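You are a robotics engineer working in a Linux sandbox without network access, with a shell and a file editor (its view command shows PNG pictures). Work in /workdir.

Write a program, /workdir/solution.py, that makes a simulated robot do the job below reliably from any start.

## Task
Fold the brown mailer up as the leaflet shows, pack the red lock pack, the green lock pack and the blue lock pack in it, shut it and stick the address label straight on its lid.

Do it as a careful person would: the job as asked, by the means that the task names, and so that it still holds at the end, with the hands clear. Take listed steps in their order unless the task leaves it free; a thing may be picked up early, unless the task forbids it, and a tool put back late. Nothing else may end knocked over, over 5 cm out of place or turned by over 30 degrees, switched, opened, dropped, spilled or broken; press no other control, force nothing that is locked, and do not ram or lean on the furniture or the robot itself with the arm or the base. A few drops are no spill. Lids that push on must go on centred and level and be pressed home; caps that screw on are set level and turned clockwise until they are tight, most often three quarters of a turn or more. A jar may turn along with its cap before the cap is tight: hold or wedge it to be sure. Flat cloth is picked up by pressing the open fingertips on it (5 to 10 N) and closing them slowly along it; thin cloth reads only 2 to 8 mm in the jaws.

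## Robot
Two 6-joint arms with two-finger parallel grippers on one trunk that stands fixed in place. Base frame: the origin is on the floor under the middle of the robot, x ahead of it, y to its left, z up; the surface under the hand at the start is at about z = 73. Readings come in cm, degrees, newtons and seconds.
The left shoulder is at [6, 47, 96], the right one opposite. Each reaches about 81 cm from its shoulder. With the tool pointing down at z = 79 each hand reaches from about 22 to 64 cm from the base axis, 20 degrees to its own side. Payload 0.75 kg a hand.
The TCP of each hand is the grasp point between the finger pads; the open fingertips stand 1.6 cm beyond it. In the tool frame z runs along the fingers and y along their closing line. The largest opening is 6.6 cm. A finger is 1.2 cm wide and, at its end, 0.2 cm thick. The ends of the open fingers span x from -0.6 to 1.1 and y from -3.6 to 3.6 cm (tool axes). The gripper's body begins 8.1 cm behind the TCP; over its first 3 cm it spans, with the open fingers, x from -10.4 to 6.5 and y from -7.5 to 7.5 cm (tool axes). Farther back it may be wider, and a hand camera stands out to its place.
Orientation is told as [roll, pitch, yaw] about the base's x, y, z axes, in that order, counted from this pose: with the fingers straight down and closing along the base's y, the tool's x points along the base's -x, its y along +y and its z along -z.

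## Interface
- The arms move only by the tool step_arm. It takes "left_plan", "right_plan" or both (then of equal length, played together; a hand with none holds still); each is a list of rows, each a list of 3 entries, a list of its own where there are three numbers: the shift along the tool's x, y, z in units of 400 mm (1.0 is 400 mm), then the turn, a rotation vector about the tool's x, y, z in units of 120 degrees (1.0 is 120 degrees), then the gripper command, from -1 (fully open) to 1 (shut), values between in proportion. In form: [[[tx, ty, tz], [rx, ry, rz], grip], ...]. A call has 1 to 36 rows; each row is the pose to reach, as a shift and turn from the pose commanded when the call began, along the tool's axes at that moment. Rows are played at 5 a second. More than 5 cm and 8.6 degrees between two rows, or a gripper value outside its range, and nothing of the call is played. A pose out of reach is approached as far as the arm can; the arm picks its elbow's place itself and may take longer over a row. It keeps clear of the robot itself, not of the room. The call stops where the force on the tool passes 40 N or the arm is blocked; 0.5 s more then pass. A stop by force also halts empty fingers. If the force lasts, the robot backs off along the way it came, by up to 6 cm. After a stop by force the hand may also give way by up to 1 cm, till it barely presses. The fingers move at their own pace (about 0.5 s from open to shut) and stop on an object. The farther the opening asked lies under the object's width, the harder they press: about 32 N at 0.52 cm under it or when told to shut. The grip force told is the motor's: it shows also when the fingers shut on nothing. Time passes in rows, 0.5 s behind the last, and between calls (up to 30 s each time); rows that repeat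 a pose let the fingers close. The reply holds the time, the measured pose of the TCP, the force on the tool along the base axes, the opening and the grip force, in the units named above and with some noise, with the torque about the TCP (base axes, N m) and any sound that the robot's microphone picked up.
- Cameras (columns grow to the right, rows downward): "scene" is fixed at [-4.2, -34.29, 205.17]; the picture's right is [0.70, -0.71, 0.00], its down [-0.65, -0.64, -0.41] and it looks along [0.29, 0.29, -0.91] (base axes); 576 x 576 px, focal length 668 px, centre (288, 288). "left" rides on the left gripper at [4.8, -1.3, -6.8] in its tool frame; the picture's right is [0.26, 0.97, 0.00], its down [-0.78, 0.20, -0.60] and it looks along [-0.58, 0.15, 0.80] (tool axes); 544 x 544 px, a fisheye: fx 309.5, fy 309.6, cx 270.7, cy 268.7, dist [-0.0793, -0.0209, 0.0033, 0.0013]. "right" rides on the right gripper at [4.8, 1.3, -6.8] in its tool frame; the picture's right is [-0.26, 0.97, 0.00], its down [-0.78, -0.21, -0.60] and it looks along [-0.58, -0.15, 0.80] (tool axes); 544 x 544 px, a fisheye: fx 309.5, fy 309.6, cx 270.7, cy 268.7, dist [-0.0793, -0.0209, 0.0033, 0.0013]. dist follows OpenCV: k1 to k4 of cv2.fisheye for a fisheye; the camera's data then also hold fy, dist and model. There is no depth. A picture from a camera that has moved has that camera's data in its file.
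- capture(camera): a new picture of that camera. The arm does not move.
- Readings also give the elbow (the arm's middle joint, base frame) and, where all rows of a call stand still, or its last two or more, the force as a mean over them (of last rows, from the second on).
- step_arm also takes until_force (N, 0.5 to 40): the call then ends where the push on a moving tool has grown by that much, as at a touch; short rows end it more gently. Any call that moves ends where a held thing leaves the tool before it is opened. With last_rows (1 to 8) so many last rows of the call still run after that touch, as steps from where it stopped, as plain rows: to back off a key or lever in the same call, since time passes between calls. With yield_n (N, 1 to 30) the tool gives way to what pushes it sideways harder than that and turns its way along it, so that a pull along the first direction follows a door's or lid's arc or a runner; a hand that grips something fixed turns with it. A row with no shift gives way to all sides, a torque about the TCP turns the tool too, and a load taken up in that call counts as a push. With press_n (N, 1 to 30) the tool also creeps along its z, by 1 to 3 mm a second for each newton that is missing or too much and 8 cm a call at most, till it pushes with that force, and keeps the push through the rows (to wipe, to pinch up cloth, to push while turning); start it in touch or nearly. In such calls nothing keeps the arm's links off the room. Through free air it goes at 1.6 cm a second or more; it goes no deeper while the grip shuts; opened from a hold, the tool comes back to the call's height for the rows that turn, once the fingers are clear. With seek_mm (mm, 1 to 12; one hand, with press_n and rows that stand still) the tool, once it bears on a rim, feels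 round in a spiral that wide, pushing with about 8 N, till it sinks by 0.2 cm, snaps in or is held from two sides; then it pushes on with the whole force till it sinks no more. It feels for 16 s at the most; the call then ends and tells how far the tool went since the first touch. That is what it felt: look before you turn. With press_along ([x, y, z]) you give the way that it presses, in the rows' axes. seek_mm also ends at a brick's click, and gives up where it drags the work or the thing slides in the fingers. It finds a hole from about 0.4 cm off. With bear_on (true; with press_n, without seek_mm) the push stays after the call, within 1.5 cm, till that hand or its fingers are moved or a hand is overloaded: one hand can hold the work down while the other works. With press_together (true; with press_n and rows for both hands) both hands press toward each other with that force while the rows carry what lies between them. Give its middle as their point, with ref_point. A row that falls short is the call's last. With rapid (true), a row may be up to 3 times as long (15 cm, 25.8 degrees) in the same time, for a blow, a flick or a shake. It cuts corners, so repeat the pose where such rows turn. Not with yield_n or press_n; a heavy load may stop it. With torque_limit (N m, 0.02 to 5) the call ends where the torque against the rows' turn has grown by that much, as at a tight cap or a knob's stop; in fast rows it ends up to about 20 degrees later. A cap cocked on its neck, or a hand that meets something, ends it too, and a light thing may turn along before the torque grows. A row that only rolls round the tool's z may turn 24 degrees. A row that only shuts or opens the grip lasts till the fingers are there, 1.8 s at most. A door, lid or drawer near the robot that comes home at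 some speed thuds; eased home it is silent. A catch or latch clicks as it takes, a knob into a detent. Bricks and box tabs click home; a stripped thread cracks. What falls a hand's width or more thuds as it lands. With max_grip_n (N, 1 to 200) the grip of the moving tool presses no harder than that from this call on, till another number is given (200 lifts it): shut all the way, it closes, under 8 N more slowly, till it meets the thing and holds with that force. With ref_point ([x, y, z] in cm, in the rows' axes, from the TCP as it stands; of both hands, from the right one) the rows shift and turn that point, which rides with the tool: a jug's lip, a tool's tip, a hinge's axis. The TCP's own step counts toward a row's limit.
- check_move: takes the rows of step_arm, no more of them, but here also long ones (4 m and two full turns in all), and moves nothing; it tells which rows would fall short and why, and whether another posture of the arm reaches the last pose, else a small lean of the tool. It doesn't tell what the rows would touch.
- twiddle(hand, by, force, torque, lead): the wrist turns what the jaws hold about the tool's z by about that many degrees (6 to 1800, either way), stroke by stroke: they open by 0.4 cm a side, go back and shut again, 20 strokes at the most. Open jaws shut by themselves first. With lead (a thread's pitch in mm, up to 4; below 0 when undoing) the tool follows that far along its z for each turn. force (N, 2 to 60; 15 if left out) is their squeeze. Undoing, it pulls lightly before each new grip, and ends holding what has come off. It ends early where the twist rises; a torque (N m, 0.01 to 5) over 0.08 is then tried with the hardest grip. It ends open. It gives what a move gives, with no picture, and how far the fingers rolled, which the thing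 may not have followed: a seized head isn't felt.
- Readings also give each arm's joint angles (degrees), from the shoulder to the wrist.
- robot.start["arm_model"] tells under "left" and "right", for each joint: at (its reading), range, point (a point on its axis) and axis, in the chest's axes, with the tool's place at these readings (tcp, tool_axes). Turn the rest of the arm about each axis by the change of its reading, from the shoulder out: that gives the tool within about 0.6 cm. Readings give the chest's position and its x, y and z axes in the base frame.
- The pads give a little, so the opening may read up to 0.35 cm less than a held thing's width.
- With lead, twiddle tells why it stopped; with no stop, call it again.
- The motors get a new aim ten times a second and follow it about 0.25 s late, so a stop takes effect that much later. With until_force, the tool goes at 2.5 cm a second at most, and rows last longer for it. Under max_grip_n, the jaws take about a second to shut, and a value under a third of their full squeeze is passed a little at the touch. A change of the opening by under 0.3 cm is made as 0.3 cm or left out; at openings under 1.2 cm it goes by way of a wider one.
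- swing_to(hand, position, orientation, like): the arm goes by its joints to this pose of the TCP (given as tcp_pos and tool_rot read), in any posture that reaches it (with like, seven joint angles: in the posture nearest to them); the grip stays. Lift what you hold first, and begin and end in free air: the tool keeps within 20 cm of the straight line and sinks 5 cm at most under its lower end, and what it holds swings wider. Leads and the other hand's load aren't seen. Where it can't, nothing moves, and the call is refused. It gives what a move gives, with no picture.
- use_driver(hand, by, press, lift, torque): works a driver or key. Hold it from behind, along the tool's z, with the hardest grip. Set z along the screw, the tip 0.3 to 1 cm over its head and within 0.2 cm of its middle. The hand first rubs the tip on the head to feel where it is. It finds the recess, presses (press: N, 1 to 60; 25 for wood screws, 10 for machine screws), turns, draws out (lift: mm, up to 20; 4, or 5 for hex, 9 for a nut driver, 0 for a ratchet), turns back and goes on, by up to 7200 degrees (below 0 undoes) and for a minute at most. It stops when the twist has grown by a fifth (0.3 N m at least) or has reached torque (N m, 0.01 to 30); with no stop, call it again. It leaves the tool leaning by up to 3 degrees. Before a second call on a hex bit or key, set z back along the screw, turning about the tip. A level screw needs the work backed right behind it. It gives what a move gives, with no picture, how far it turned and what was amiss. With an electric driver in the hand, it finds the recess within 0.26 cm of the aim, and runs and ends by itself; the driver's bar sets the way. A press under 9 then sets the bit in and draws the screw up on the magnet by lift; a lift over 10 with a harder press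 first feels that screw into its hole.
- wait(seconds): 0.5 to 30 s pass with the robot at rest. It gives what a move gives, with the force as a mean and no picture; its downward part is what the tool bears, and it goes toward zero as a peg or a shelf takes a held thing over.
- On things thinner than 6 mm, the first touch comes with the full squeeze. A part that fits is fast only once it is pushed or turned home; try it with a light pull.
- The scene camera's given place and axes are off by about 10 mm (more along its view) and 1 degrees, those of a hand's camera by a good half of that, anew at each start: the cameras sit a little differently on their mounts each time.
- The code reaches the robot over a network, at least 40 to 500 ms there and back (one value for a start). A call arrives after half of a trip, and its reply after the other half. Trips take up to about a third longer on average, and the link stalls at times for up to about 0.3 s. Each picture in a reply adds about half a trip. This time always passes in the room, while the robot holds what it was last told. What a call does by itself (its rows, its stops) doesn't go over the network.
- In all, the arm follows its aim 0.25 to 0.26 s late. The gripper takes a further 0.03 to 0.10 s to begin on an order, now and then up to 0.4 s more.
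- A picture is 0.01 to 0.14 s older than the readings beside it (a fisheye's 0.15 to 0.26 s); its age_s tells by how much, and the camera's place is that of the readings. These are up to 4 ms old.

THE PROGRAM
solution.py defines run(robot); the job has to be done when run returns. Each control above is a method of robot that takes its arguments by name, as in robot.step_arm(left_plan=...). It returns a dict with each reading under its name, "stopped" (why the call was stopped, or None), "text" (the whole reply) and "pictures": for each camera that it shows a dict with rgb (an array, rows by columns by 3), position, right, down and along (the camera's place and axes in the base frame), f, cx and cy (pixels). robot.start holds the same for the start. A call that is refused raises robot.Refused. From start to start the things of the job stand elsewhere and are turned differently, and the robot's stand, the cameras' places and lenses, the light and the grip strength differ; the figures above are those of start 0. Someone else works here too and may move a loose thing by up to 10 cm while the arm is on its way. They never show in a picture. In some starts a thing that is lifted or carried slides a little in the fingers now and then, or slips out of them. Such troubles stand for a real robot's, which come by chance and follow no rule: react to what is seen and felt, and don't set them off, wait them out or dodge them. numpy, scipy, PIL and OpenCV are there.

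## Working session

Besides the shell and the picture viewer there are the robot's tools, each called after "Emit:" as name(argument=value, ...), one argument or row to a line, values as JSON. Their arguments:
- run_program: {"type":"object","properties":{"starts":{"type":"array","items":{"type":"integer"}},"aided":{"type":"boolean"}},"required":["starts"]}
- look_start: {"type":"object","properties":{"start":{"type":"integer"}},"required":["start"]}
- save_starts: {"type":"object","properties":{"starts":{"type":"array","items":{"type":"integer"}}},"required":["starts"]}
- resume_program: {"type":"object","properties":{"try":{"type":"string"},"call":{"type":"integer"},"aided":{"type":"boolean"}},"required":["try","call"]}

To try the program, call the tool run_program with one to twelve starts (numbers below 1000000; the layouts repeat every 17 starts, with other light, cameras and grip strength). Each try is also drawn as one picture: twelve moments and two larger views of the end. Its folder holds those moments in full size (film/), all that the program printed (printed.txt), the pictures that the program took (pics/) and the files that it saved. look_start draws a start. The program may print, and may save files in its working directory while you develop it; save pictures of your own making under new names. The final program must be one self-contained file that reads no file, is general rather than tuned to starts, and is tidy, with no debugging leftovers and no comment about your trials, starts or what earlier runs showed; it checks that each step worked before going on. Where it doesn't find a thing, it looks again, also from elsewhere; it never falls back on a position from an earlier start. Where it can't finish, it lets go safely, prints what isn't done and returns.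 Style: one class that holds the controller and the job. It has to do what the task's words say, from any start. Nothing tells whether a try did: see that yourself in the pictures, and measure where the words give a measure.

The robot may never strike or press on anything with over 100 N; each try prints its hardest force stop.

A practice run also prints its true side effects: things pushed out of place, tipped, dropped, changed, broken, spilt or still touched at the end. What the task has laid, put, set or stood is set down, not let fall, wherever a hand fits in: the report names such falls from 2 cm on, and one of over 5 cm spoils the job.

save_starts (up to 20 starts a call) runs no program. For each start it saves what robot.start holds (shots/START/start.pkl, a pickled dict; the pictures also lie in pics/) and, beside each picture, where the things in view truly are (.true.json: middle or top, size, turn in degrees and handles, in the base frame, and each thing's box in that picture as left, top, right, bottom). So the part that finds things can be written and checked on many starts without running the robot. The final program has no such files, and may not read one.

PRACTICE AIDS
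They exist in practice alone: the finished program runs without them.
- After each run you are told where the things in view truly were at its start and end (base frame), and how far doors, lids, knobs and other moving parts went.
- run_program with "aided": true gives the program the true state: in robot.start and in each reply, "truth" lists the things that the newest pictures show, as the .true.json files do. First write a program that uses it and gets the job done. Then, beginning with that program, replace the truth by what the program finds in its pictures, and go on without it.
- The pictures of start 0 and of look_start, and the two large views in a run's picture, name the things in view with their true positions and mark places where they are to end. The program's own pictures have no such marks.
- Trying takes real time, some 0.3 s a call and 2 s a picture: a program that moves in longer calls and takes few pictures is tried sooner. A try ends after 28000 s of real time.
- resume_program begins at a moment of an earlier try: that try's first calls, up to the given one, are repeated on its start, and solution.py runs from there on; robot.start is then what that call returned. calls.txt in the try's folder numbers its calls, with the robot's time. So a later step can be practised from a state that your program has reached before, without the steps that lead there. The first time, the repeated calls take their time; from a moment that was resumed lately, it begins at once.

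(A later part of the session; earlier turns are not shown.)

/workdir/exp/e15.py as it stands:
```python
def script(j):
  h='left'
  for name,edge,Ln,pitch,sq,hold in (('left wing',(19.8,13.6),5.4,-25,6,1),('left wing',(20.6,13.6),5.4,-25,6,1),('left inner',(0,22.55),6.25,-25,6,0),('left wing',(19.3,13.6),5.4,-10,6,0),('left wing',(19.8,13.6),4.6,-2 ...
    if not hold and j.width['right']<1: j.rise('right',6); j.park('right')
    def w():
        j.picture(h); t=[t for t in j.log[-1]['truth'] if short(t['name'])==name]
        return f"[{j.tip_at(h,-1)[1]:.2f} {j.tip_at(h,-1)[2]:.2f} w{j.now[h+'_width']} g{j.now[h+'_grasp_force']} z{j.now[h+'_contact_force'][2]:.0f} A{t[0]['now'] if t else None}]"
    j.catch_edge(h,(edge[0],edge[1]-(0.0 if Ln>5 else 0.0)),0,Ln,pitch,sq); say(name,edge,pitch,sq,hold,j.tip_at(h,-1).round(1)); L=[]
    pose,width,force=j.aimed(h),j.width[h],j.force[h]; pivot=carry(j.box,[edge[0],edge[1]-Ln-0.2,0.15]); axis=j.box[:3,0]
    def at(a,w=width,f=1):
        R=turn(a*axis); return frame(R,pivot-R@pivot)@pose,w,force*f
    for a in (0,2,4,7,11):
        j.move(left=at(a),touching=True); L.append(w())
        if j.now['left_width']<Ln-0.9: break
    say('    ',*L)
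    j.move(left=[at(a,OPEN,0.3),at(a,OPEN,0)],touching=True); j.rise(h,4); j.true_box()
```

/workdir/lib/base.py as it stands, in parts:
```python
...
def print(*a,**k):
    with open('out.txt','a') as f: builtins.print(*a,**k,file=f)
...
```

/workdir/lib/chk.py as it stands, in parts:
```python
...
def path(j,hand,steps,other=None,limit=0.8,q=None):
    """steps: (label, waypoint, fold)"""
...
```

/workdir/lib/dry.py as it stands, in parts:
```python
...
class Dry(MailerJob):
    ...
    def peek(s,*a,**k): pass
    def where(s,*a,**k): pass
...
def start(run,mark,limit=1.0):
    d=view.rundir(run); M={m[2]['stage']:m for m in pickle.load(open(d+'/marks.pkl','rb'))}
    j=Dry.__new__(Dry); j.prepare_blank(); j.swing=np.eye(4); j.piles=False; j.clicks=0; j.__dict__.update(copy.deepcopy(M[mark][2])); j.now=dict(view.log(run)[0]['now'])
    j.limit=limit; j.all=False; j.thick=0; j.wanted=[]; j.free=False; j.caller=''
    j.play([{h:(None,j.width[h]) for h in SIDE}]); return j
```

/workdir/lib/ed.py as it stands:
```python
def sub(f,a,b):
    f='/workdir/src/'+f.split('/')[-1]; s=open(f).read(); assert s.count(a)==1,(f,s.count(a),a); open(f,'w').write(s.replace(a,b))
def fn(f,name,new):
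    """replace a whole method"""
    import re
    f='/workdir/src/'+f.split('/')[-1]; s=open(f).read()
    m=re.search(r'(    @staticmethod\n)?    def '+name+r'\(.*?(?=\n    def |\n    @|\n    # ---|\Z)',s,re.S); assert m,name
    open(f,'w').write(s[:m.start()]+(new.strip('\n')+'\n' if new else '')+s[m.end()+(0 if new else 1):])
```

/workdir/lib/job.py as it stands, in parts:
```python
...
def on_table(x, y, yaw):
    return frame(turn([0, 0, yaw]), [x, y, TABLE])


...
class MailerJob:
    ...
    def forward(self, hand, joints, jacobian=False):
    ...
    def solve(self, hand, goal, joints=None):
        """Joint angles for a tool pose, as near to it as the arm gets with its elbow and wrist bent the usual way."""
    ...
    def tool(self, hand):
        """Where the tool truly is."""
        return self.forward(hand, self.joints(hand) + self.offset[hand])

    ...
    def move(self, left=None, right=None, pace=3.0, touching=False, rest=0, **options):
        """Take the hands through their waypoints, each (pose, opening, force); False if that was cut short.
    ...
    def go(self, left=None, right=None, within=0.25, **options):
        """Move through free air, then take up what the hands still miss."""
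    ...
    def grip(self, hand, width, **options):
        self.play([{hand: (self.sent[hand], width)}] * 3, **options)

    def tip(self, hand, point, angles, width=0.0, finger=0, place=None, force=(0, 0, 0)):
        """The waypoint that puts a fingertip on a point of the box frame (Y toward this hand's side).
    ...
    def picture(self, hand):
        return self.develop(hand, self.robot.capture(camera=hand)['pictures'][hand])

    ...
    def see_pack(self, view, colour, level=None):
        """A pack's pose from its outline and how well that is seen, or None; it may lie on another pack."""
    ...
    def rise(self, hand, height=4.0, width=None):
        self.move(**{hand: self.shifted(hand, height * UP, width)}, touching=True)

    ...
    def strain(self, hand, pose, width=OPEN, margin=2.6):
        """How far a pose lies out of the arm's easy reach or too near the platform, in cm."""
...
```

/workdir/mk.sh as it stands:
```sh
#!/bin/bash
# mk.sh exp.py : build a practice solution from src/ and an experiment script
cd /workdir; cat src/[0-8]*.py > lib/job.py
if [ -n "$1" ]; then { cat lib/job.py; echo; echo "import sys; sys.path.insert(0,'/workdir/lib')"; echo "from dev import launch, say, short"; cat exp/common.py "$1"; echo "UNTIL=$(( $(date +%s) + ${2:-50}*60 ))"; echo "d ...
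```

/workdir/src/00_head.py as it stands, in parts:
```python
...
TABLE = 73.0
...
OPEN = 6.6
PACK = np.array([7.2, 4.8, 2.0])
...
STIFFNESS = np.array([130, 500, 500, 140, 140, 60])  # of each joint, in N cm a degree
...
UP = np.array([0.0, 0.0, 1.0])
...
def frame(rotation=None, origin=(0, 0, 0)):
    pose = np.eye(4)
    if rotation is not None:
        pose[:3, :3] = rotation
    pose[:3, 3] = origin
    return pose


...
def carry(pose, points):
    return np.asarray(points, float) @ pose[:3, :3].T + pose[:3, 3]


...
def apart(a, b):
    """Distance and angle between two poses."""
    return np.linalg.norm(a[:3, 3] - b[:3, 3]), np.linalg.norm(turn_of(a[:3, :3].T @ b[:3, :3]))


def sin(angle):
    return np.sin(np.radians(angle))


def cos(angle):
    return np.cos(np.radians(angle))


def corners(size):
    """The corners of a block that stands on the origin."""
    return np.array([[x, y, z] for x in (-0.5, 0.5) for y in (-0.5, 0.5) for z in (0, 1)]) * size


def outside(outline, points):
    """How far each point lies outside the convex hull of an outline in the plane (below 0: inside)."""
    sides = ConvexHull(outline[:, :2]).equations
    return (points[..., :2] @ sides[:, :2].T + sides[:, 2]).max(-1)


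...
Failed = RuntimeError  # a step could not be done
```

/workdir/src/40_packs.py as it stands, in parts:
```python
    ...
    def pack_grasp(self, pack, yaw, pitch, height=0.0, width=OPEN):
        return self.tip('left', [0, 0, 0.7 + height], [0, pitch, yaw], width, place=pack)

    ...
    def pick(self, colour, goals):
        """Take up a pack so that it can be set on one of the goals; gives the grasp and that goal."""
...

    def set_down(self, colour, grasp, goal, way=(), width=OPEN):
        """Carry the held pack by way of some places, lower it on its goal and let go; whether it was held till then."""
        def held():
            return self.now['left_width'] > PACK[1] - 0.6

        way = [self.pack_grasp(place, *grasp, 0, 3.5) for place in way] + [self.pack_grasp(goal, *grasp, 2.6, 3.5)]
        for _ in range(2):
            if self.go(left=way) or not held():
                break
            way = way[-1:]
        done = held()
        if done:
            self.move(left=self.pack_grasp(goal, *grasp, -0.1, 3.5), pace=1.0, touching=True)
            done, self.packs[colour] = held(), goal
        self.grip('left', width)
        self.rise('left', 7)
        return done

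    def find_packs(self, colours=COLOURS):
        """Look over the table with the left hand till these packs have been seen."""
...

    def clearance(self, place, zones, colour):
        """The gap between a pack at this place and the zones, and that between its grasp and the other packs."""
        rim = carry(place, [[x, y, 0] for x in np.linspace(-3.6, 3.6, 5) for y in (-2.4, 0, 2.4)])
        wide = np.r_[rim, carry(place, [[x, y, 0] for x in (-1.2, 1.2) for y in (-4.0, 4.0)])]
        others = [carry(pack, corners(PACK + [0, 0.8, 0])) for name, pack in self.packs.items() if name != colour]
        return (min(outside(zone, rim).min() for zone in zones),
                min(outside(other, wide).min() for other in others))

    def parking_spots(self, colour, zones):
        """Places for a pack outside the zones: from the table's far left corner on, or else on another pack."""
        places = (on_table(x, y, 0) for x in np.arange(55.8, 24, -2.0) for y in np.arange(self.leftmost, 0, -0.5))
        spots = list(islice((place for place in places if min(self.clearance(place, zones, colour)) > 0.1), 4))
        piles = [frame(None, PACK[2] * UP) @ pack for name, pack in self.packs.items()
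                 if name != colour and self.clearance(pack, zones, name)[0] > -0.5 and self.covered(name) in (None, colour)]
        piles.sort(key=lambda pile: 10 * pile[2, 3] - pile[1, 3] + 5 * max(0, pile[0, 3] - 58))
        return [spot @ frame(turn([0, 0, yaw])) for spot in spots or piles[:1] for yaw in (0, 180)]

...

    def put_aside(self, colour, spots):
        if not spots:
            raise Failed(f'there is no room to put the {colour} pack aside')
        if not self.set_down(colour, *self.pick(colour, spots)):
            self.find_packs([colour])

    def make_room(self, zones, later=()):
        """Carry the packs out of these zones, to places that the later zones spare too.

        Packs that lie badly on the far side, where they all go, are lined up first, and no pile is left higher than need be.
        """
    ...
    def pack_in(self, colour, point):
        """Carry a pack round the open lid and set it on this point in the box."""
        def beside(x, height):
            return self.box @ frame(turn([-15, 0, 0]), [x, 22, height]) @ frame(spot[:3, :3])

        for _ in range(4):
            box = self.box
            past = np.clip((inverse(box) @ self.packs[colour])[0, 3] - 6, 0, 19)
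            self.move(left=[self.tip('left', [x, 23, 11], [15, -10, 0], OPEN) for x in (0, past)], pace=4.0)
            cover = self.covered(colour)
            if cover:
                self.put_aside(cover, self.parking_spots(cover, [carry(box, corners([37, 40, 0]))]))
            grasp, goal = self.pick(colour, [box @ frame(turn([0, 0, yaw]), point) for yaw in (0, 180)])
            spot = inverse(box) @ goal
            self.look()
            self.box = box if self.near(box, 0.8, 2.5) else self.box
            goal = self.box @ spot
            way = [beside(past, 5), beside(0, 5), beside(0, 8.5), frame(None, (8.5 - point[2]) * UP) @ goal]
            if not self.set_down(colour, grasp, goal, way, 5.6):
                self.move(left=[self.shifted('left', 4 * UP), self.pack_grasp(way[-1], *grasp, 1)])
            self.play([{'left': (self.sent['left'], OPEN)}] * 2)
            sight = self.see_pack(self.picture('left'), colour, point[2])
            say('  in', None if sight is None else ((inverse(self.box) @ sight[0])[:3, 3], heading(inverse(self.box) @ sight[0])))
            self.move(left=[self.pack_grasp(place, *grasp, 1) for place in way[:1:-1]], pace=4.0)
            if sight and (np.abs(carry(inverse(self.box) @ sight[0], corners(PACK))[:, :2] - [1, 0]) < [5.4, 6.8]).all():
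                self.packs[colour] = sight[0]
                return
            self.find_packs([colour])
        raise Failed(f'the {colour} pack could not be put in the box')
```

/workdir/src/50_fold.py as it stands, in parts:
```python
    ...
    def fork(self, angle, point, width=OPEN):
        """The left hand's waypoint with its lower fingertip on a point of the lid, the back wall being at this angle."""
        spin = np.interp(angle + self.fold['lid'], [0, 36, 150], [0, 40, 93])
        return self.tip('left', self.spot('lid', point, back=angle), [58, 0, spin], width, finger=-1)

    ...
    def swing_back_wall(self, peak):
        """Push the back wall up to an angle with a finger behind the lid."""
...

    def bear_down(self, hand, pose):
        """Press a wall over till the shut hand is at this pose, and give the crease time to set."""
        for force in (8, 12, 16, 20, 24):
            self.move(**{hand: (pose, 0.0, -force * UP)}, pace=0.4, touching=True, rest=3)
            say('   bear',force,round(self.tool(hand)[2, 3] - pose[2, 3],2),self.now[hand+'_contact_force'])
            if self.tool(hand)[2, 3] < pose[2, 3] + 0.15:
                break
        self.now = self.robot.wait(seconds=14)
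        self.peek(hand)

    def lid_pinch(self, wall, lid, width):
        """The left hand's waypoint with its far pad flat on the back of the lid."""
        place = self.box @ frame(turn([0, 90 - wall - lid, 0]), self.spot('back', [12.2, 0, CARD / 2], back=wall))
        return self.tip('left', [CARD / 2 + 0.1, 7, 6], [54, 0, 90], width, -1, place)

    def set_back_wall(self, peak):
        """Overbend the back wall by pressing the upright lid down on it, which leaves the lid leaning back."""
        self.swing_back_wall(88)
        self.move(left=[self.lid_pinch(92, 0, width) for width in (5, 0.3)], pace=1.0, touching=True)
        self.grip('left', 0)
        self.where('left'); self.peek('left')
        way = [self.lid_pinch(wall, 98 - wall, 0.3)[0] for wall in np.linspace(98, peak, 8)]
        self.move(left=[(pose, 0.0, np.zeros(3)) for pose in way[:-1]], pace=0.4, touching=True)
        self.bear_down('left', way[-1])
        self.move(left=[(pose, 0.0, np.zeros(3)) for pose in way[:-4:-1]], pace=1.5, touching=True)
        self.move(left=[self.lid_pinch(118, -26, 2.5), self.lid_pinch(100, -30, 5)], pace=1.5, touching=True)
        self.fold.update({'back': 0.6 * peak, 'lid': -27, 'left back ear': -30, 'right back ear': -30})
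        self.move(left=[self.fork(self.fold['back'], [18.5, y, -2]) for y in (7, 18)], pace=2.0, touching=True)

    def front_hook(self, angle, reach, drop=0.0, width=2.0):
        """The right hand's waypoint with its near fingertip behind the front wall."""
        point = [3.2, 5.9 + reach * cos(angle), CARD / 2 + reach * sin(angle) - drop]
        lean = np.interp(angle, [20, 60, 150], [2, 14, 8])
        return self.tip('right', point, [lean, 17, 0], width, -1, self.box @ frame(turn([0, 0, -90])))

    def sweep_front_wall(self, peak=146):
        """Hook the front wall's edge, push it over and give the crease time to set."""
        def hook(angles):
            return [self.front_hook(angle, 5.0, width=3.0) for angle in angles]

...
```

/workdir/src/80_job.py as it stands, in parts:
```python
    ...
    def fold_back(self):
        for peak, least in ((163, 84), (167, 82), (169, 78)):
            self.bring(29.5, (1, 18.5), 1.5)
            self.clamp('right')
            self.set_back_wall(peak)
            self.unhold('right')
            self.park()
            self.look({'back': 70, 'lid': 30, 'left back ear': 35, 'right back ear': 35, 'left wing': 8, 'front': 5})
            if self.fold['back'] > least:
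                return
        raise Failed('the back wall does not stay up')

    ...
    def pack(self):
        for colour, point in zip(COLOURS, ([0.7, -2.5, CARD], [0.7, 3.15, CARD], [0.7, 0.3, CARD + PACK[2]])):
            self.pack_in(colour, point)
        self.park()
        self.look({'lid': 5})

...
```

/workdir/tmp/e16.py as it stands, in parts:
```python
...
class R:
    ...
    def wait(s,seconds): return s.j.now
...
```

View /workdir/tmp/a.png

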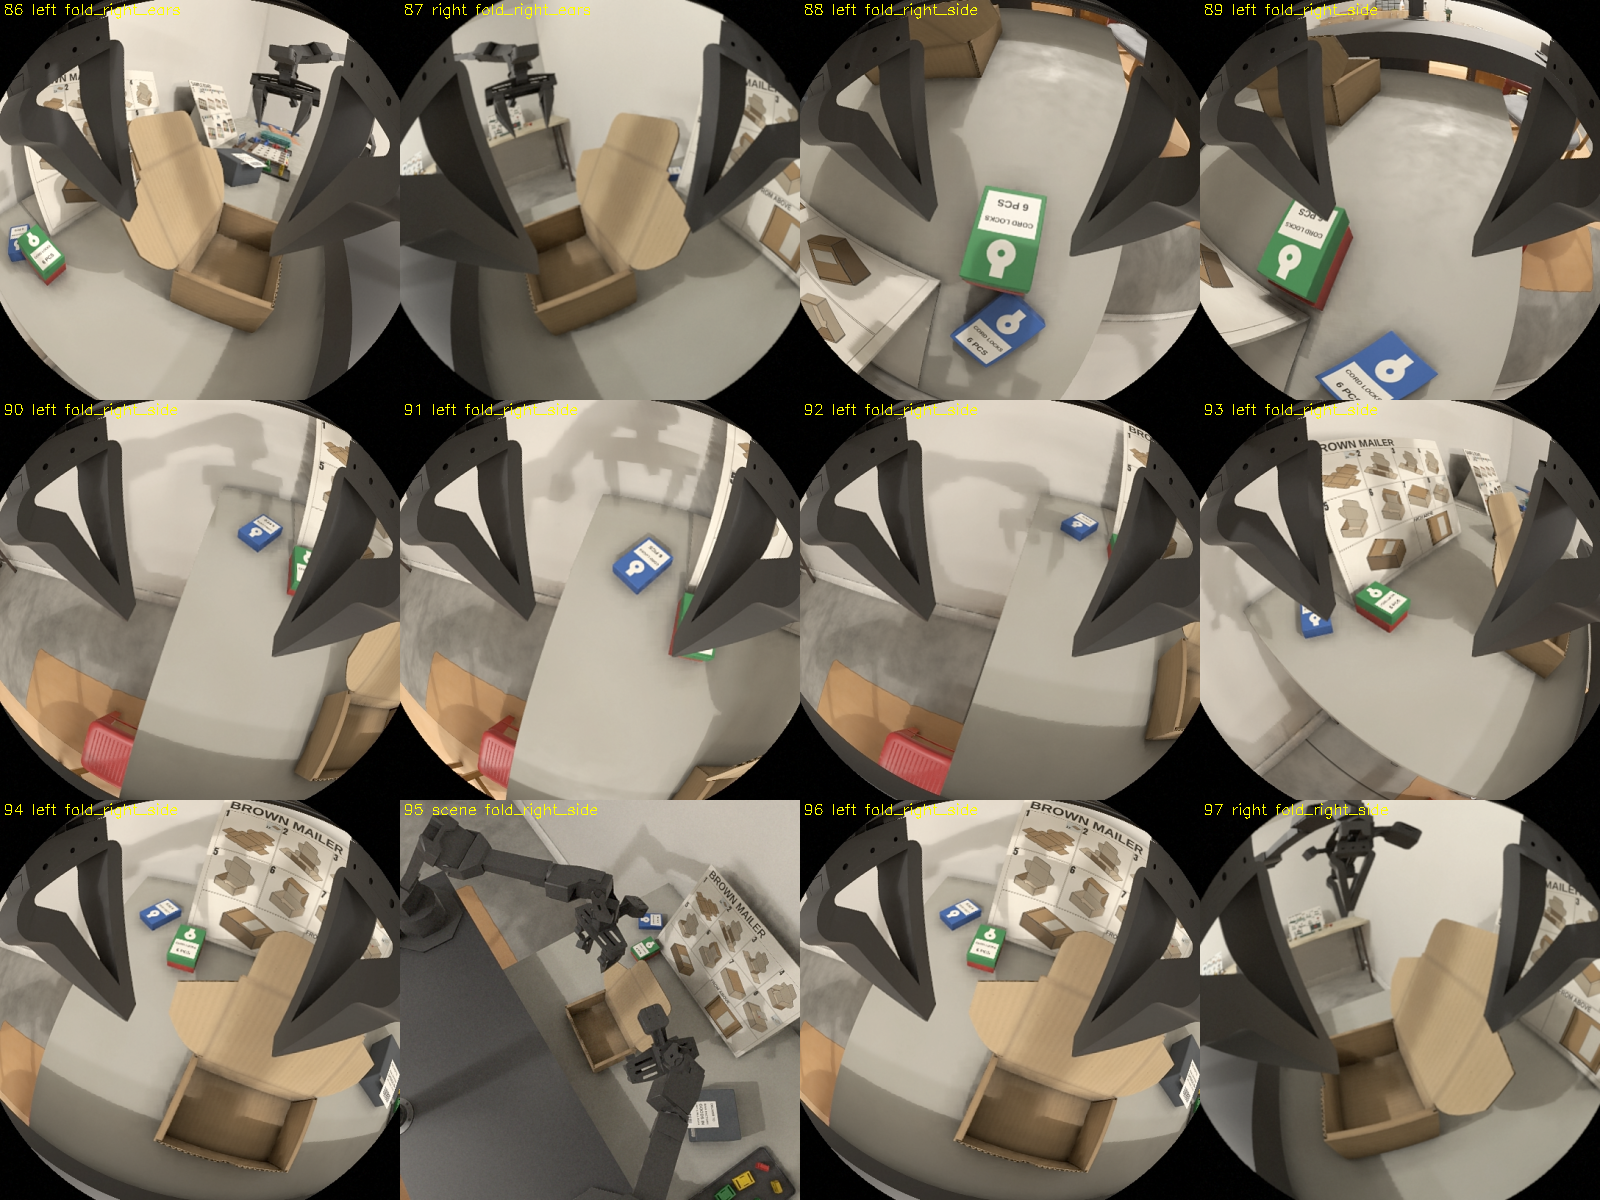

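```bash
cd /workdir && cp -r src tmp/src_097 && cat lib/ed.py && cat tmp/e15.py && cat > tmp/p1.py <<'E'
import sys; sys.path.insert(0,'lib')
from ed import *
fn('src/50_fold.py','bear_down','''    def bear_down(self, wall, press=0.0):
        """The left hand's waypoint that holds the back wall at this angle and pushes along the pinched lid."""
        lid = np.interp(wall, [92, 128, 165], [0, -58, -63])
        along = self.box[:3, :3] @ [cos(wall + lid), 0, sin(wall + lid)]
        return self.lid_pinch(wall, lid, 0.3)[0], 0.0, -press * along
''')
fn('src/50_fold.py','set_back_wall','''    def set_back_wall(self, peak):
        """Overbend the back wall by pressing the lid down on it, edge on, and give the crease time to set."""
        def reached():
            return min(range(100, 180), key=lambda wall: apart(self.bear_down(wall)[0], self.tool('left'))[0])

        self.swing_back_wall(88)
        self.move(left=[self.lid_pinch(92, 0, width) for width in (5, 0.3)], pace=1.0, touching=True)
        self.grip('left', 0)
        self.where('left'); self.peek('left')
        self.move(left=[self.bear_down(wall, (wall - 98) / 4) for wall in range(98, 140, 8)], pace=0.4, touching=True)
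        press = 10
        for force in np.linspace(27, 36, 12):
            done = self.move(left=self.bear_down(min(reached() + 7, peak + 3), press), pace=0.4, touching=True, rest=2)
            say('   bear',round(press,1),reached(),self.now['left_contact_force'])
            if reached() >= peak:
                break
            press = min(24, press + np.clip(force - np.linalg.norm(self.now['left_contact_force']), -3, 4) if done else press - 3)
        self.now = self.robot.wait(seconds=14)
        self.peek('left')
        self.move(left=[(self.lid_pinch(wall, 95 - wall, 0.3)[0], 0.0, np.zeros(3)) for wall in (154, 145)], pace=1.0, touching=True)
        self.move(left=[self.lid_pinch(118, -26, 2.5), self.lid_pinch(100, -30, 5)], pace=1.5, touching=True)
        self.fold.update({'back': 94, 'lid': -27, 'left back ear': -35, 'right back ear': -35})
        self.move(left=[self.fork(self.fold['back'], [18.5, y, -2]) for y in (7, 18)], pace=2.0, touching=True)
''')
sub('src/80_job.py',"for peak, least in ((163, 84), (167, 82), (169, 78)):","for peak, least in ((166, 87), (169, 86), (172, 84), (172, 80)):")
sub('src/40_packs.py',"[0, 0, 0.7 + height]","[0, 0, 0.85 + height]")
fn('src/40_packs.py','set_down','''    def set_down(self, colour, grasp, goal, way, width=OPEN):
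        """Carry the held pack by way of some places, lower it on its goal and let go; whether it was held till then.

        At the last of the places, above the goal, a picture tells how far the pack has slid in the fingers.
        """
        def held():
            return self.now['left_width'] > PACK[1] - 0.6

        poses = [self.pack_grasp(place, *grasp, 0, 3.5) for place in way]
        if not self.go(left=poses, rest=1) and held():
            self.go(left=poses[-1], rest=1)
        sight = held() and self.see_pack(self.picture('left'), colour, way[-1][2, 3] - TABLE)
        slid = (sight[0] - way[-1])[:3, 3] * [1, 1, 0] if sight else np.zeros(3)
        say('   slid',colour,bool(sight),slid)
        place = frame(None, -slid * (0.8 < np.linalg.norm(slid) < 4)) @ goal
        if held():
            self.go(left=self.pack_grasp(place, *grasp, 2.6, 3.5))
        done = held()
        if done:
            self.move(left=self.pack_grasp(place, *grasp, -0.1, 3.5), pace=1.0, touching=True)
            done, self.packs[colour] = held(), goal
        self.grip('left', width)
        self.rise('left', 7)
        return done
''')
fn('src/40_packs.py','clearance','''    def clearance(self, place, zones, colour):
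        """The gap between a pack at this place and the zones, and the room that it and its grasp have to spare beside the other packs."""
        rim = carry(place, [[x, y, 0] for x in np.linspace(-3.6, 3.6, 7) for y in np.linspace(-2.4, 2.4, 5)])
        fingers = carry(place, [[x, y, 0] for x in (-1.2, 1.2) for y in (-4.0, 4.0)])
        others = [carry(pack, corners(PACK)) for name, pack in self.packs.items() if name != colour]
        return (min(outside(zone, rim).min() for zone in zones),
                min(min(outside(other, rim).min() - 1.5, outside(other, fingers).min() - 0.4) for other in others))
''')
fn('src/40_packs.py','put_aside','''    def put_aside(self, colour, spots):
        """Carry a pack, well above the others, to one of these places."""
        if not spots:
            raise Failed(f'there is no room to put the {colour} pack aside')
        grasp, goal = self.pick(colour, spots)
        height = max(pack[2, 3] for pack in self.packs.values()) + 2 * PACK[2] + 2.5
        way = [frame(None, (height - place[2, 3]) * UP) @ place for place in (self.packs[colour], goal)]
        if not self.set_down(colour, grasp, goal, way):
            self.find_packs([colour])
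''')
E
python3 tmp/p1.py; grep -n "def outside" -A12 src/00_head.py
```

```text
def sub(f,a,b):
    f='/workdir/src/'+f.split('/')[-1]; s=open(f).read(); assert s.count(a)==1,(f,s.count(a),a); open(f,'w').write(s.replace(a,b))
def fn(f,name,new):
    """replace a whole method"""
    import re
    f='/workdir/src/'+f.split('/')[-1]; s=open(f).read()
    m=re.search(r'(    @staticmethod\n)?    def '+name+r'\(.*?(?=\n    def |\n    @|\n    # ---|\Z)',s,re.S); assert m,name
    open(f,'w').write(s[:m.start()]+(new.strip('\n')+'\n' if new else '')+s[m.end()+(0 if new else 1):])
import sys,json,glob,time; sys.path.insert(0,'/workdir/lib')
import dry
from dry import *
for s in range(17):
    j=dry.start('95_22','survey')
    T={t['name']:t for f in glob.glob(f'/workdir/shots/{s}/pics/*.true.json') for t in (lambda d:d if isinstance(d,list) else d.get('things',d))(json.load(open(f)))}
    j.packs={c:on_table(*T[c+' lock pack']['centre'][:2],T[c+' lock pack']['yaw']+90) for c in COLOURS}
    b=T['brown mailer']; j.box=on_table(*b['centre'][:2],b['yaw']+90)
    j.leftmost=max(p[1,3] for p in j.packs.values()); j.line=min(1,j.leftmost-19.5); out=[]
    def put(c,spots):
        g,goal=j.choose_grasp(j.packs[c],spots); st=[round(j.strain('left',j.pack_grasp(p,*g)[0]),1) for p in (j.packs[c],goal)]
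        lf=[round(float(np.minimum(P[:,0]-60.5-0.3*(P[:,2]-73),20-P[:,1]).max()),1) for p in (j.packs[c],goal) for P in [j.hand_points(j.pack_grasp(p,*g)[0])]]
        out.append(f"{c[0]}{j.packs[c][:2,3].round().astype(int)}>{goal[:3,3].round(1)}{heading(goal):.0f} {g} st{max(st)} lf{max(lf)}"); j.packs[c]=goal
    j.put_aside=put; j.park=lambda *a:None; j.bring=lambda *a:out.append('DRAG'); t0=time.time()
    try: j.clear_table()
    except Exception as e: print("EXC",e)
    print(s,round(j.leftmost),'|'.join(out),'stay',[(c[0],*p[:2,3].round().astype(int).tolist()) for c,p in j.packs.items() if not any(o[0]==c[0] for o in out)],round(time.time()-t0,1))
102:def outside(outline, points):
103-    """How far each point lies outside the convex hull of an outline in the plane (below 0: inside)."""
104-    sides = ConvexHull(outline[:, :2]).equations
105-    return (points[..., :2] @ sides[:, :2].T + sides[:, 2]).max(-1)
106-
107-
108-def blank_panels():
109-    """The flat blank. Each panel: parent, crease's distance, outward direction, outline."""
110-    def both(half):
111-        return half + [(x, -y) for x, y in half[::-1]]
112-
113-    ear = [(6.3, 9), (6.3, 14.2), (6.6, 14.45), (10.55, 14.45), (11.95, 12.1), (12.1, 9)]
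114-    wing = [(12.5, 8.2), (13.1, 10), (14.2, 11.35), (15.6, 12.45), (17.5, 13.6), (21.1, 13.6), (23.05, 8.2)]
```

```bash
cd /workdir && cat > tmp/p2.py <<'E'
import sys; sys.path.insert(0,'lib')
from ed import *
sub('src/40_packs.py',"+ 2 * PACK[2] + 2.5","+ PACK[2] + 3.5")
sub('src/40_packs.py','''    def parking_spots(self, colour, zones):
        """Places for a pack outside the zones: from the table's far left corner on, or else on another pack."""
        places = (on_table(x, y, 0) for x in np.arange(55.8, 24, -2.0) for y in np.arange(self.leftmost, 0, -0.5))''','''    def parking_spots(self, colour, zones, ahead=np.arange(55.8, 24, -2.0)):
        """Places for a pack outside the zones: this far ahead, from the table's left edge on, or else on another pack."""
        places = (on_table(x, y, 0) for x in ahead for y in np.arange(self.leftmost, 0, -0.5))''')
sub('src/40_packs.py',"self.parking_spots(cover, [carry(box, corners([37, 40, 0]))])","self.parking_spots(cover, [carry(box, corners([90, 33, 0]))], (30, 48, 39))")
sub('src/40_packs.py',"way = [beside(past, 5), beside(0, 5), beside(0, 8.5),","way = [beside(past, 7), beside(0, 7), beside(0, 8.5),")
E
python3 tmp/p2.py; ./mk.sh; python3 tmp/e15.py 2>&1 | cut -c1-330
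```

```text
0 27 b[50 16]>[55.8 27.2 73. ]0 (180, 0) st0.0 lf-4.2|r[24 25]>[55.8 20.2 73. ]180 (0, 25) st0.0 lf-4.5|DRAG|g[34 27]>[55.8 13.2 73. ]0 (180, 0) st0.3 lf-1.1|DRAG stay [] 0.6
1 28 b[52 28]>[55.8 27.7 73. ]0 (180, 0) st0.0 lf-4.3|g[31 28]>[55.8 20.7 73. ]0 (180, 0) st0.0 lf-1.1|r[43 16]>[55.8 27.7 75. ]0 (180, 0) st0.0 lf-4.7|DRAG|DRAG stay [] 1.4
2 29 DRAG|g[52 22]>[55.8 28.6 73. ]0 (180, 0) st0.0 lf-4.5|b[36 29]>[55.8 21.6 73. ]0 (180, 0) st0.0 lf-1.1|r[39 19]>[55.8 14.6 73. ]0 (180, 0) st0.0 lf-1.1|DRAG stay [] 0.2
3 21 b[57 14]>[55.8 20.9 73. ]180 (0, 12) st0.0 lf-1.0|g[29 21]>[55.8 13.9 73. ]0 (180, 0) st0.0 lf-1.1|r[32 11]>[55.8 20.9 75. ]180 (0, 0) st0.0 lf-1.7|DRAG|DRAG stay [] 1.1
4 27 b[46 15]>[55.8 26.7 73. ]0 (180, 0) st0.0 lf-3.7|g[38 25]>[55.8 19.7 73. ]0 (180, 0) st0.0 lf-1.1|DRAG|r[26 27]>[55.8 12.7 73. ]180 (0, 12) st0.0 lf-3.4|DRAG stay [] 0.7
5 31 b[48 22]>[55.8 31.  73. ]0 (0, 0) st0.0 lf-4.5|r[28 30]>[55.8 24.  73. ]180 (0, 0) st0.0 lf-1.1|DRAG|g[39 31]>[55.8 17.  73. ]0 (180, 0) st0.0 lf-1.1|DRAG stay [] 0.2
6 28 DRAG|g[60 28]>[55.8 28.5 73. ]180 (0, 25) st0.0 lf-5.0|b[52 14]>[55.8 21.5 73. ]0 (180, 0) st0.0 lf-0.8|r[33 27]>[55.8 14.5 73. ]0 (180, 0) st0.0 lf-1.1|DRAG stay [] 0.2
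7 23 b[51 11]>[55.8 23.3 73. ]0 (180, 0) st0.0 lf-1.1|g[46 23]>[55.8 23.3 75. ]0 (180, 0) st0.0 lf-1.7|r[28 18]>[55.8 23.3 77. ]0 (180, 12) st0.0 lf-0.3|DRAG|r[56 23]>[55.8 16.3 73. ]0 (180, 0) st0.0 lf-1.1|DRAG stay [] 1.6
8 24 b[48 14]>[55.8 18.5 73. ]0 (180, 0) st0.0 lf-1.1|r[32 23]>[55.8 18.5 75. ]0 (180, 0) st0.0 lf-1.7|DRAG|DRAG stay [('g', 64, 24)] 0.4
9 26 b[57 16]>[55.8 25.9 73. ]0 (180, -25) st0.0 lf1.3|g[50 16]>[55.8 25.9 75. ]0 (180, 0) st0.0 lf-2.9|r[32 26]>[55.8 25.9 77. ]0 (180, 0) st0.0 lf-2.9|DRAG|r[56 26]>[55.8 18.9 73. ]0 (180, 0) st0.0 lf-1.1|DRAG stay [] 1.7
10 18 r[28 18]>[55.8 13.2 73. ]180 (0, 12) st0.0 lf-3.4|DRAG|g[42 16]>[55.8 13.2 75. ]180 (0, 0) st0.1 lf-1.7|DRAG stay [('b', 64, 18)] 0.3
11 32 r[53 19]>[55.8 24.5 73. ]0 (180, 0) st0.0 lf-1.5|g[26 32]>[55.8 16.  73. ]0 (180, -35) st1.4 lf-4.6|DRAG|DRAG stay [('b', 58, 32)] 0.3
12 26 DRAG|b[52 18]>[55.8 26.5 73. ]0 (180, 0) st0.0 lf-3.3|g[41 25]>[55.8 19.5 73. ]0 (180, 0) st0.0 lf-1.1|r[30 26]>[55.8 26.5 75. ]0 (180, 0) st0.0 lf-3.5|DRAG stay [] 0.6
13 23 g[31 22]>[55.8 22.8 73. ]180 (0, 0) st0.0 lf-1.1|r[21 23]>[55.8 15.3 73. ]0 (180, -25) st5.1 lf-4.5|DRAG|b[41 22]>[55.8 22.8 75. ]180 (0, 0) st0.0 lf-1.7|DRAG stay [] 0.7
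14 21 b[58 20]>[55.8 20.6 73. ]180 (0, 25) st0.0 lf-2.1|r[46 10]>[55.8 13.6 73. ]0 (180, 0) st0.1 lf-1.1|DRAG|g[41 21]>[55.8 20.6 75. ]180 (0, 0) st0.0 lf-1.7|DRAG stay [] 0.9
15 19 b[56 18]>[55.8 18.6 73. ]0 (180, 0) st0.0 lf0.8|g[46 19]>[55.8 18.6 75. ]0 (180, 0) st0.0 lf-1.7|r[27 17]>[55.8 18.6 77. ]0 (180, -35) st1.3 lf-5.8|DRAG|r[56 19]>[55.8 11.6 73. ]0 (180, -12) st0.0 lf-3.4|DRAG stay [] 2.0
16 25 g[52 20]>[55.8 25.1 73. ]0 (180, 0) st0.0 lf-2.1|b[38 21]>[55.8 18.1 73. ]0 (180, 0) st0.0 lf-1.1|r[26 25]>[55.8 25.1 75. ]0 (180, -12) st0.0 lf-4.0|DRAG|DRAG stay [] 0.7
```

```bash
cd /workdir && sed -n '/== fold_back @/,/== open_sides @/p' runs/097_start48/out.txt | cut -c1-200; sed -n 168,186p runs/097_start48/calls.txt | cut -c1-260; echo; sed -n '/== open_sides @/,/== fold_left_ears @/p' runs/097_start43/out.txt | cut -c1-250;  sed -n '/== clear_table @/,/== raise_lid @/p' runs/097_start42/out.txt | cut -c1-200; sed -n '/== raise_lid @/,/== fold_front @/p' runs/097_start42/out.txt | cut -c1-200;
```

```text
== fold_back @169 t=388.4 13:07
   !171 [395.5] stopped in row 10 (left hand): the force on the tool passed its limit at 40 N (the readings are from after the stop); the commanded pose is now the measured one
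   edges 458 678
  look44 [31.2  1.1] 2.6 err [ 0.5  0.2 -0.4]
   !177 [408.4] stopped in row 10 (left hand): the force on the tool passed its limit at 40 N (the readings are from after the stop); the commanded pose is now the measured one
   edges 476 726
  look46 [33.2  1.2] 3.7 err [0.2 0.3 0.7]
   !183 [421.8] stopped in row 11 (left hand): the force on the tool passed its limit at 40 N (the readings are from after the stop); the commanded pose is now the measured one
   edges 477 785
  look48 [35.2  1. ] 3.2 err [0.2 0.4 0.2]
   edges 497 841
  look50 [37.3  0.8] 1.8 err [ 0.2  0.3 -0.2]
   roll 44 True 5.81
   edges 719 830
  look52 [37.3  0.2] 1.1 err [0.1 0.4 0.1] Linner 12/13 back 86/None
   roll 44 True 5.74
   edges 712 887
  look54 [37.3  0. ] 0.8 err [ 0.1  0.4 -0.2] Linner 22/21 back 86/None
   roll 44 True 5.77
   edges 704 868
  look56 [37.4  0.7] 1.5 err [0.1 0.3 0.5] Rinner 14/15 back 85/None
== open_sides @227 t=517.4 13:11
168 386.6 s capture
169 388.4 s wait
170 392.9 s step_arm
171 395.5 s step_arm
172 396.8 s step_arm
173 400.7 s step_arm
174 400.8 s capture
175 401.1 s capture
176 405.8 s step_arm
177 408.4 s step_arm
178 409.6 s step_arm
179 414.1 s step_arm
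180 414.2 s capture
181 414.4 s capture
182 419.1 s step_arm
183 421.8 s step_arm
184 423.2 s step_arm
185 427.6 s step_arm
186 427.8 s capture

== open_sides @258 t=609.4 13:13
   clamp right [0.37 0.37] 0.0 [np.float64(0.37), np.float64(0.38)] [-6.8, -5.6, 23.4] [0.08, -0.1, -0.06]
   !263 [624.8] left hand out of reach, approached as far as the arm can: row 18 (row 18: the arm would meet the robot's body; short by 1.9 cm and 0.0 degrees)
   ?263 {'l platform': 0.8}
   ?265 {'l platform': 0.0}
  pic56 : Lfront ear 148, Rtop 1, Rinner 20, Rfront ear -27, front 81, Rback ear -17, Lback ear -17 | box 38.2 1.6 73.2 2.0 tilt 0
  pic58 : Lback ear 140, Rtop 1, Rinner 20, Lfront ear 82, Rfront ear -27, back 77, Rback ear -17 | box 38.2 1.6 73.2 2.0 tilt 0
   edges 677 711
  look60 [38.1  1.2] 2.7 err [-0.1 -0.4  0.7] Lfront ear 79/82 Lback ear 74/77 front 80/None back 76/None lid -21/None Linner 21/22
== fold_left_ears @278 t=656.6 13:14
== clear_table @59 t=117.5 13:01
   roll 38 True 5.6
   !66 [138.0] stopped in row 2 (left hand): the force on the tool passed its limit at 40 N (the readings are from after the stop); the commanded pose is now the measured one
   edges 333 353
  look23 [27.6  0.8] -2.1 err [ 0.3 -0.2 -0.1] Lwing 15/None back 0/None
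   ?73 {'r platform': 0.7}
   ?74 {'r platform': 0.4}
   clamp right [0.28 0.3 ] 0.2 [np.float64(0.27), np.float64(0.31)] [-7.3, -6.7, 23.0] [0.01, -0.65, -0.13]
  pic24 : Lwing 27, Rinner 2, Rtop 3, Router 2, lid 6, Rback ear -2, Rfront ear 2, tuck 1 | box 27.1 1.0 75.0 -2.0 tilt 8
   edges 490 516
  look26 [27.5  0.8] -1.5 err [ 0.4 -0.3  0.5] back 38/None Lwing 17/19 lid 1/None
== raise_lid @83 t=185.6 13:02
== raise_lid @83 t=185.6 13:02
   edges 508 641
  look28 [37.2  1.1] -1.4 err [ 0.5 -0.2  0.6]
   ?94 {'r platform': 0.3}
   roll 40 False 4.34
   edges 576 638
  look30 [37.8  1.2] -2.1 err [ 0.4 -0.3 -0.1] front 3/None back 32/None
   roll 40 False 4.48
   edges 570 640
  look32 [38.4  1.3] -3.0 err [ 0.4 -0.3  0. ] front 3/None back 32/None
   roll 40 False 4.48
   edges 573 640
  look34 [38.9  1.4] -3.9 err [ 0.4 -0.3  0.1] front 3/None back 32/None
   roll 40 False 4.56
   edges 579 651
  look36 [39.8  1.5] -5.3 err [ 0.4 -0.2 -0.3] front 9/None back 31/None
   roll 40 True 5.74
   edges 556 640
  look38 [40.   1.6] -5.2 err [ 0.4 -0.3 -0.2] front 19/None back 31/None
   r tip [-9.58  3.28  3.54] miss [-0.88  0.06 -0.66] F [  4.   9. -10.] w 3.14
  pic39 : front 49, back 33, Rfront ear 1, lid -1, Lwing 18 | box 39.7 1.8 73.2 -5.0 tilt 0
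   front 146 10.5 [-9.4, -8.9, 7.0]
   front 156 4.5 [-12.7, -11.8, 12.9]
   front 161 0.6 [-12.9, -11.9, 15.2]
  pic40 : front 148, back 33, Rfront ear -32, Lfront ear -32 | box 39.7 1.9 73.1 -5.0 tilt 0
   edges 635 719
  look42 [40.1  1.6] -5.1 err [ 0.4 -0.3 -0.1] front 88/None back 31/None Lfront ear -16/-15 Rfront ear -15/-15
== fold_front @165 t=451.1 13:08
```

```bash
cd /workdir && cat lib/dry.py | head -50; grep -n "STIFFNESS\|^PLAY\|^PLATFORM" src/00_head.py; cat > tmp/e17.py <<'E'
import sys; sys.path.insert(0,'/workdir/lib')
import dry
from dry import *
j=dry.start('97_48','fold_back')
for x,spot in ((29.5,(1,18.5)),(37.5,(1,18.5)),(27.7,(9,12))):
  j.box=on_table(x,1,0)
  for ang in ([0,0,0],[0,-15,0],[0,-25,0],[0,15,0],[0,25,0]):
    p=j.tip('left',[*spot,0.3],ang)[0]; q=j.solve('left',p); J=j.forward('left',q,True)[1]
    r=1.6*p[:3,2]; Jt=J[:3]+np.cross(J[3:].T,r).T
    C=Jt@np.diag(np.radians(1/STIFFNESS))@Jt.T
    print(x,ang,'Czz %.3f'%C[2,2],'Czx/Czz %.2f Czy/Czz %.2f'%(C[2,0]/C[2,2],C[2,1]/C[2,2]),'Cxx %.3f'%C[0,0],'strain',round(j.strain('left',p,0),1), 'toolz',p[:3,2].round(2))
E
python3 tmp/e17.py
```

```text
"""Dry run: a perfect follower that reports how near the hands come to the mailer in free moves."""
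import sys; sys.path.insert(0,'/workdir/lib')
from chk import *
import builtins, copy, pickle
job.say=lambda *a: None; job.lab=lambda j: None
class Dry(MailerJob):
    def lead(s,hand,pose,force):
        c=super().lead(hand,pose,force); s.wanted.append((hand,s.aimed(hand),apart(s.aimed(hand),pose))); return c
    def move(s,left=None,right=None,touching=False,**kw):
        s.free=not touching; s.wanted=[]; f=sys._getframe(1)
        while f.f_code.co_name in('go','move','park','rise','unhold'): f=f.f_back
        s.caller=f'{f.f_code.co_name}:{f.f_lineno}'
        return super().move(left,right,touching=touching,**kw)
    def play(s,rows,resume=3,**kw):
        n=len(rows[0]); worst={}; last={}
        for i,(h,p,(d,a)) in enumerate(s.wanted):
            w=rows[min(i//n,len(rows)-1)][h][1]; B=np.concatenate(s.hand_blocks(w)); P=carry(p,B)
            o=OTHER[h]; op=last.get(o) or (s.tool(o),s.width[o]); last[h]=(p,w)
            items=[('reach',0.15-d-a/5+s.limit),('table',P[B[:,2]<0,2].min()-73),('platform',np.maximum(P[:,0]-18,P[:,2]-83.7).min()-0.5),('hands',hand_gap(p,w,*op)-1)]
            if s.piles:
                HP=s.hand_points(p,w)
                for c,pk in s.packs.items():
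                    q=np.abs(carry(inverse(pk),HP)-[0,0,1])-PACK/2; items.append(('pack '+c,float((np.linalg.norm(np.maximum(q,0),axis=1)+np.minimum(q.max(1),0)).min())-1))
                items.append(('leaflet',float(np.maximum(60.5+0.3*(HP[:,2]-73)-HP[:,0],HP[:,1]-20).min())))
            if s.free or s.all: items+=list(clear(s,p,w,s.fold,limit=s.limit).items())
            for k,v in items:
                if v<s.limit and not(k.startswith('f+:') or k.startswith('f-:')) or (v<0 and k[:2] in('f+','f-')): worst[h[0]+' '+k]=round(float(min(v,worst.get(h[0]+' '+k,9))),1)
        if worst: print('  ',s.caller,'free' if s.free else 'touch',worst)
        s.wanted=[]
        for h in rows[0]:
            s.width[h]=rows[-1][h][1]; P=s.forward(h,s.aim[h]); q=np.array(s.now[h+'_joint angles'],float); q[JOINTS]=s.aim[h]
            s.now.update({h+'_tcp_pos':P[:3,3],h+'_tool_rot':Rotation.from_matrix(P[:3,:3]@DOWN).as_euler('xyz',degrees=True),h+'_joint angles':q,h+'_width':max(s.width[h],s.thick)})
        s.now['text']=''; return True
    def peek(s,*a,**k): pass
    def where(s,*a,**k): pass
    def picture(s,h): return None
    def look(s,*a,**k): return None
    def see_pack(s,view,colour,level=0): return s.packs[colour],1
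def start(run,mark,limit=1.0):
    d=view.rundir(run); M={m[2]['stage']:m for m in pickle.load(open(d+'/marks.pkl','rb'))}
    j=Dry.__new__(Dry); j.prepare_blank(); j.swing=np.eye(4); j.piles=False; j.clicks=0; j.__dict__.update(copy.deepcopy(M[mark][2])); j.now=dict(view.log(run)[0]['now'])
    j.limit=limit; j.all=False; j.thick=0; j.wanted=[]; j.free=False; j.caller=''
    j.play([{h:(None,j.width[h]) for h in SIDE}]); return j
25:PLATFORM = np.array([18.0, 83.7])  # the x and z of the upper front edge of the robot's own platform
28:PLAY = np.array([0.14, 0.76, 0.48, 0.15, 0.2, 0.13])  # how far friction lets each joint trail
29:STIFFNESS = np.array([130, 500, 500, 140, 140, 60])  # of each joint, in N cm a degree
29.5 [0, 0, 0] Czz 0.058 Czx/Czz 0.66 Czy/Czz -0.73 Cxx 0.179 strain 0.0 toolz [ 0.  0. -1.]
29.5 [0, -15, 0] Czz 0.059 Czx/Czz 0.61 Czy/Czz -0.84 Cxx 0.142 strain 0.0 toolz [ 0.3  0.  -1. ]
29.5 [0, -25, 0] Czz 0.060 Czx/Czz 0.60 Czy/Czz -0.69 Cxx 0.141 strain 1.0 toolz [ 0.4  0.  -0.9]
29.5 [0, 15, 0] Czz 0.058 Czx/Czz 0.44 Czy/Czz -0.55 Cxx 0.196 strain 0.0 toolz [-0.3  0.  -1. ]
29.5 [0, 25, 0] Czz 0.062 Czx/Czz 0.26 Czy/Czz -0.45 Cxx 0.195 strain 0.0 toolz [-0.4  0.  -0.9]
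37.5 [0, 0, 0] Czz 0.078 Czx/Czz 0.63 Czy/Czz -0.53 Cxx 0.196 strain 0.0 toolz [ 0.  0. -1.]
37.5 [0, -15, 0] Czz 0.081 Czx/Czz 0.65 Czy/Czz -0.65 Cxx 0.164 strain 0.0 toolz [ 0.3  0.  -1. ]
37.5 [0, -25, 0] Czz 0.080 Czx/Czz 0.59 Czy/Czz -0.60 Cxx 0.148 strain 0.0 toolz [ 0.4  0.  -0.9]
37.5 [0, 15, 0] Czz 0.078 Czx/Czz 0.44 Czy/Czz -0.42 Cxx 0.203 strain 0.0 toolz [-0.3  0.  -1. ]
37.5 [0, 25, 0] Czz 0.082 Czx/Czz 0.29 Czy/Czz -0.36 Cxx 0.196 strain 0.0 toolz [-0.4  0.  -0.9]
27.7 [0, 0, 0] Czz 0.091 Czx/Czz 0.51 Czy/Czz -0.56 Cxx 0.235 strain 0.0 toolz [ 0.  0. -1.]
27.7 [0, -15, 0] Czz 0.093 Czx/Czz 0.52 Czy/Czz -0.65 Cxx 0.207 strain 0.0 toolz [ 0.3  0.  -1. ]
27.7 [0, -25, 0] Czz 0.093 Czx/Czz 0.47 Czy/Czz -0.62 Cxx 0.192 strain 0.0 toolz [ 0.4  0.  -0.9]
27.7 [0, 15, 0] Czz 0.091 Czx/Czz 0.36 Czy/Czz -0.46 Cxx 0.244 strain 0.0 toolz [-0.3  0.  -1. ]
27.7 [0, 25, 0] Czz 0.094 Czx/Czz 0.25 Czy/Czz -0.40 Cxx 0.239 strain 0.0 toolz [-0.4  0.  -0.9]
```

```bash
cd /workdir && for r in runs/09[457]_*; do echo -n "$(basename $r): "; awk '/^==/{printf "| ";} /^   roll/{printf "%s%s(%s) ",$2,substr($3,1,1),$4}' $r/out.txt | sed 's/\(| \)\+/| /g'; echo; done; sed -n '/== raise_lid @/,/== fold_front @/p' runs/097_start44/out.txt | cut -c1-200 | grep -v edges
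```

```text
094_start18: | 38T(5.7) | 40T(6.12) 
094_start20: | 38F(3.83) 35T(5.54) | 40F(4.54) 40T(6.1) | 44F(4.54) 44T(5.83) 44T(5.58) | 
094_start24: | 38F(3.72) 38T(5.55) | 
094_start27: | 32T(5.82) 29T(5.68) | 40F(4.52) 40F(4.4) 40F(4.58) | 44T(5.8) 44T(5.6) 
094_start28: | 38T(5.62) | 40T(5.96) | 
094_start30: | 38T(5.71) | 40T(5.95) | 44T(5.75) 44T(5.85) 44T(5.64) | 
095_start1: | 38T(5.59) | 40F(4.56) 40T(5.88) | 44T(5.83) 44T(5.64) 44F(4.46) 44T(5.86) | 
095_start11: | 38T(5.58) | 40T(6.11) 
095_start14: | 35T(5.93) | 40F(4.39) 40F(4.48) | 44T(5.83) 44T(5.6) 44T(5.85) | 
095_start15: | 
095_start19: | 38T(5.63) | 40T(6.12) | 44T(5.83) 44T(5.81) 44T(5.72) | 
095_start22: | 38T(5.64) | 40F(4.35) 40T(5.83) | 44F(4.41) 44T(5.81) 44T(5.81) | 
095_start23: | 38T(5.67) | 40T(6.1) | 44T(5.85) 44T(5.8) | 
095_start26: | 38T(5.77) | 40F(4.37) | 44T(5.88) 44T(5.62) 44T(5.66) | 
095_start29: | 38T(5.64) | 40T(6.12) | 44T(5.79) 44T(5.85) | 
095_start3: | 38T(5.48) | 40T(5.97) | 
095_start7: | 38T(5.56) | 40F(4.67) 40T(6.11) | 44F(4.48) 44T(5.84) 44T(5.82) | 
095_start8: 
097_start34: | 
097_start35: | 38T(5.71) | 40F(4.49) 40T(6.11) | 44T(5.91) 44T(5.61) 44T(5.87) 44T(5.68) | 
097_start37: | 38F(3.72) 35T(5.52) | 40T(5.87) | 44T(5.81) 44T(5.83) 44T(5.61) | 
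097_start40: | 35T(5.78) | 40T(6.12) | 44T(5.88) 44T(5.88) | 
097_start41: | 38T(5.63) | 40F(4.43) | 44T(5.86) 44T(5.63) | 
097_start42: | 38T(5.6) | 40F(4.34) 40F(4.48) 40F(4.48) 40F(4.56) 40T(5.74) | 44T(5.8) 44T(5.82) | 
097_start43: | 38T(5.54) | 40T(6.12) | 44T(5.81) 44T(5.75) 44T(5.71) 44T(5.64) | 
097_start44: | 29T(5.62) 29T(5.4) | 40F(4.6) 40F(4.33) 40F(4.52) 40F(4.64) 40T(6.08) | 44T(5.81) 44F(4.48) 44F(4.37) 44T(5.81) | 
097_start45: | 38T(5.42) | 40T(6.12) | 44T(5.77) 44T(5.71) | 
097_start47: | 38T(5.49) | 40T(6.1) | 44T(5.66) 44F(4.33) 44T(5.81) | 
097_start48: | 35T(5.7) | 40T(5.99) | 44T(5.81) 44T(5.74) 44T(5.77) | 
097_start49: | 32T(5.81) | 40F(4.56) 40T(6.07) | 44T(5.83) 44T(5.74) 44T(5.57) | 
== raise_lid @97 t=186.5 13:03
  look31 [37.1 -1.9] -2.0 err [-0.5  0.1 -1. ]
   ?108 {'r platform': 0.5}
   ?109 {'r platform': 0.2}
   roll 40 False 4.6
  look33 [37.6 -1.6] -2.4 err [-0.6  0.  -0.4] front 2/None back 31/None
   ?119 {'r platform': 0.1}
   roll 40 False 4.33
  look35 [38.4 -1.4] -3.3 err [-0.6  0.1 -0.3] front 3/None back 30/None
   roll 40 False 4.52
  look37 [39.2 -1.1] -3.9 err [-0.6  0.1 -0.9] front 7/None back 30/None
   roll 40 False 4.64
  look39 [40.  -0.9] -4.0 err [-0.6  0.1 -1. ] front 10/None back 31/None
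   roll 40 True 6.08
  look41 [40.5 -1. ] -7.0 err [-0.6  0.1 -1. ] front 19/None back 32/None
   r tip [-9.61  3.13  3.7 ] miss [-0.95  0.23 -0.47] F [ 3. 12. -8.] w 3.04
  pic42 : front 52, back 34, Rfront ear 1, Ltop 1, lid -1, Lfront ear 1, Lwing 19 | box 41.1 -1.1 73.2 -6.0 tilt 1
   front 146 10.4 [-11.6, -11.1, 8.3]
   front 156 3.7 [-13.0, -11.1, 14.8]
   front 160 -0.5 [-12.7, -13.1, 15.6]
  pic43 : front 152, back 34, Rfront ear -49, Lfront ear -49, Ltop 1 | box 41.2 -1.0 73.1 -6.0 tilt 0
  look45 [40.5 -0.9] -6.7 err [-0.6  0.1 -0.7] front 91/None back 33/None Lfront ear -26/-26 Rfront ear -26/None
== fold_front @178 t=423.3 13:08
```

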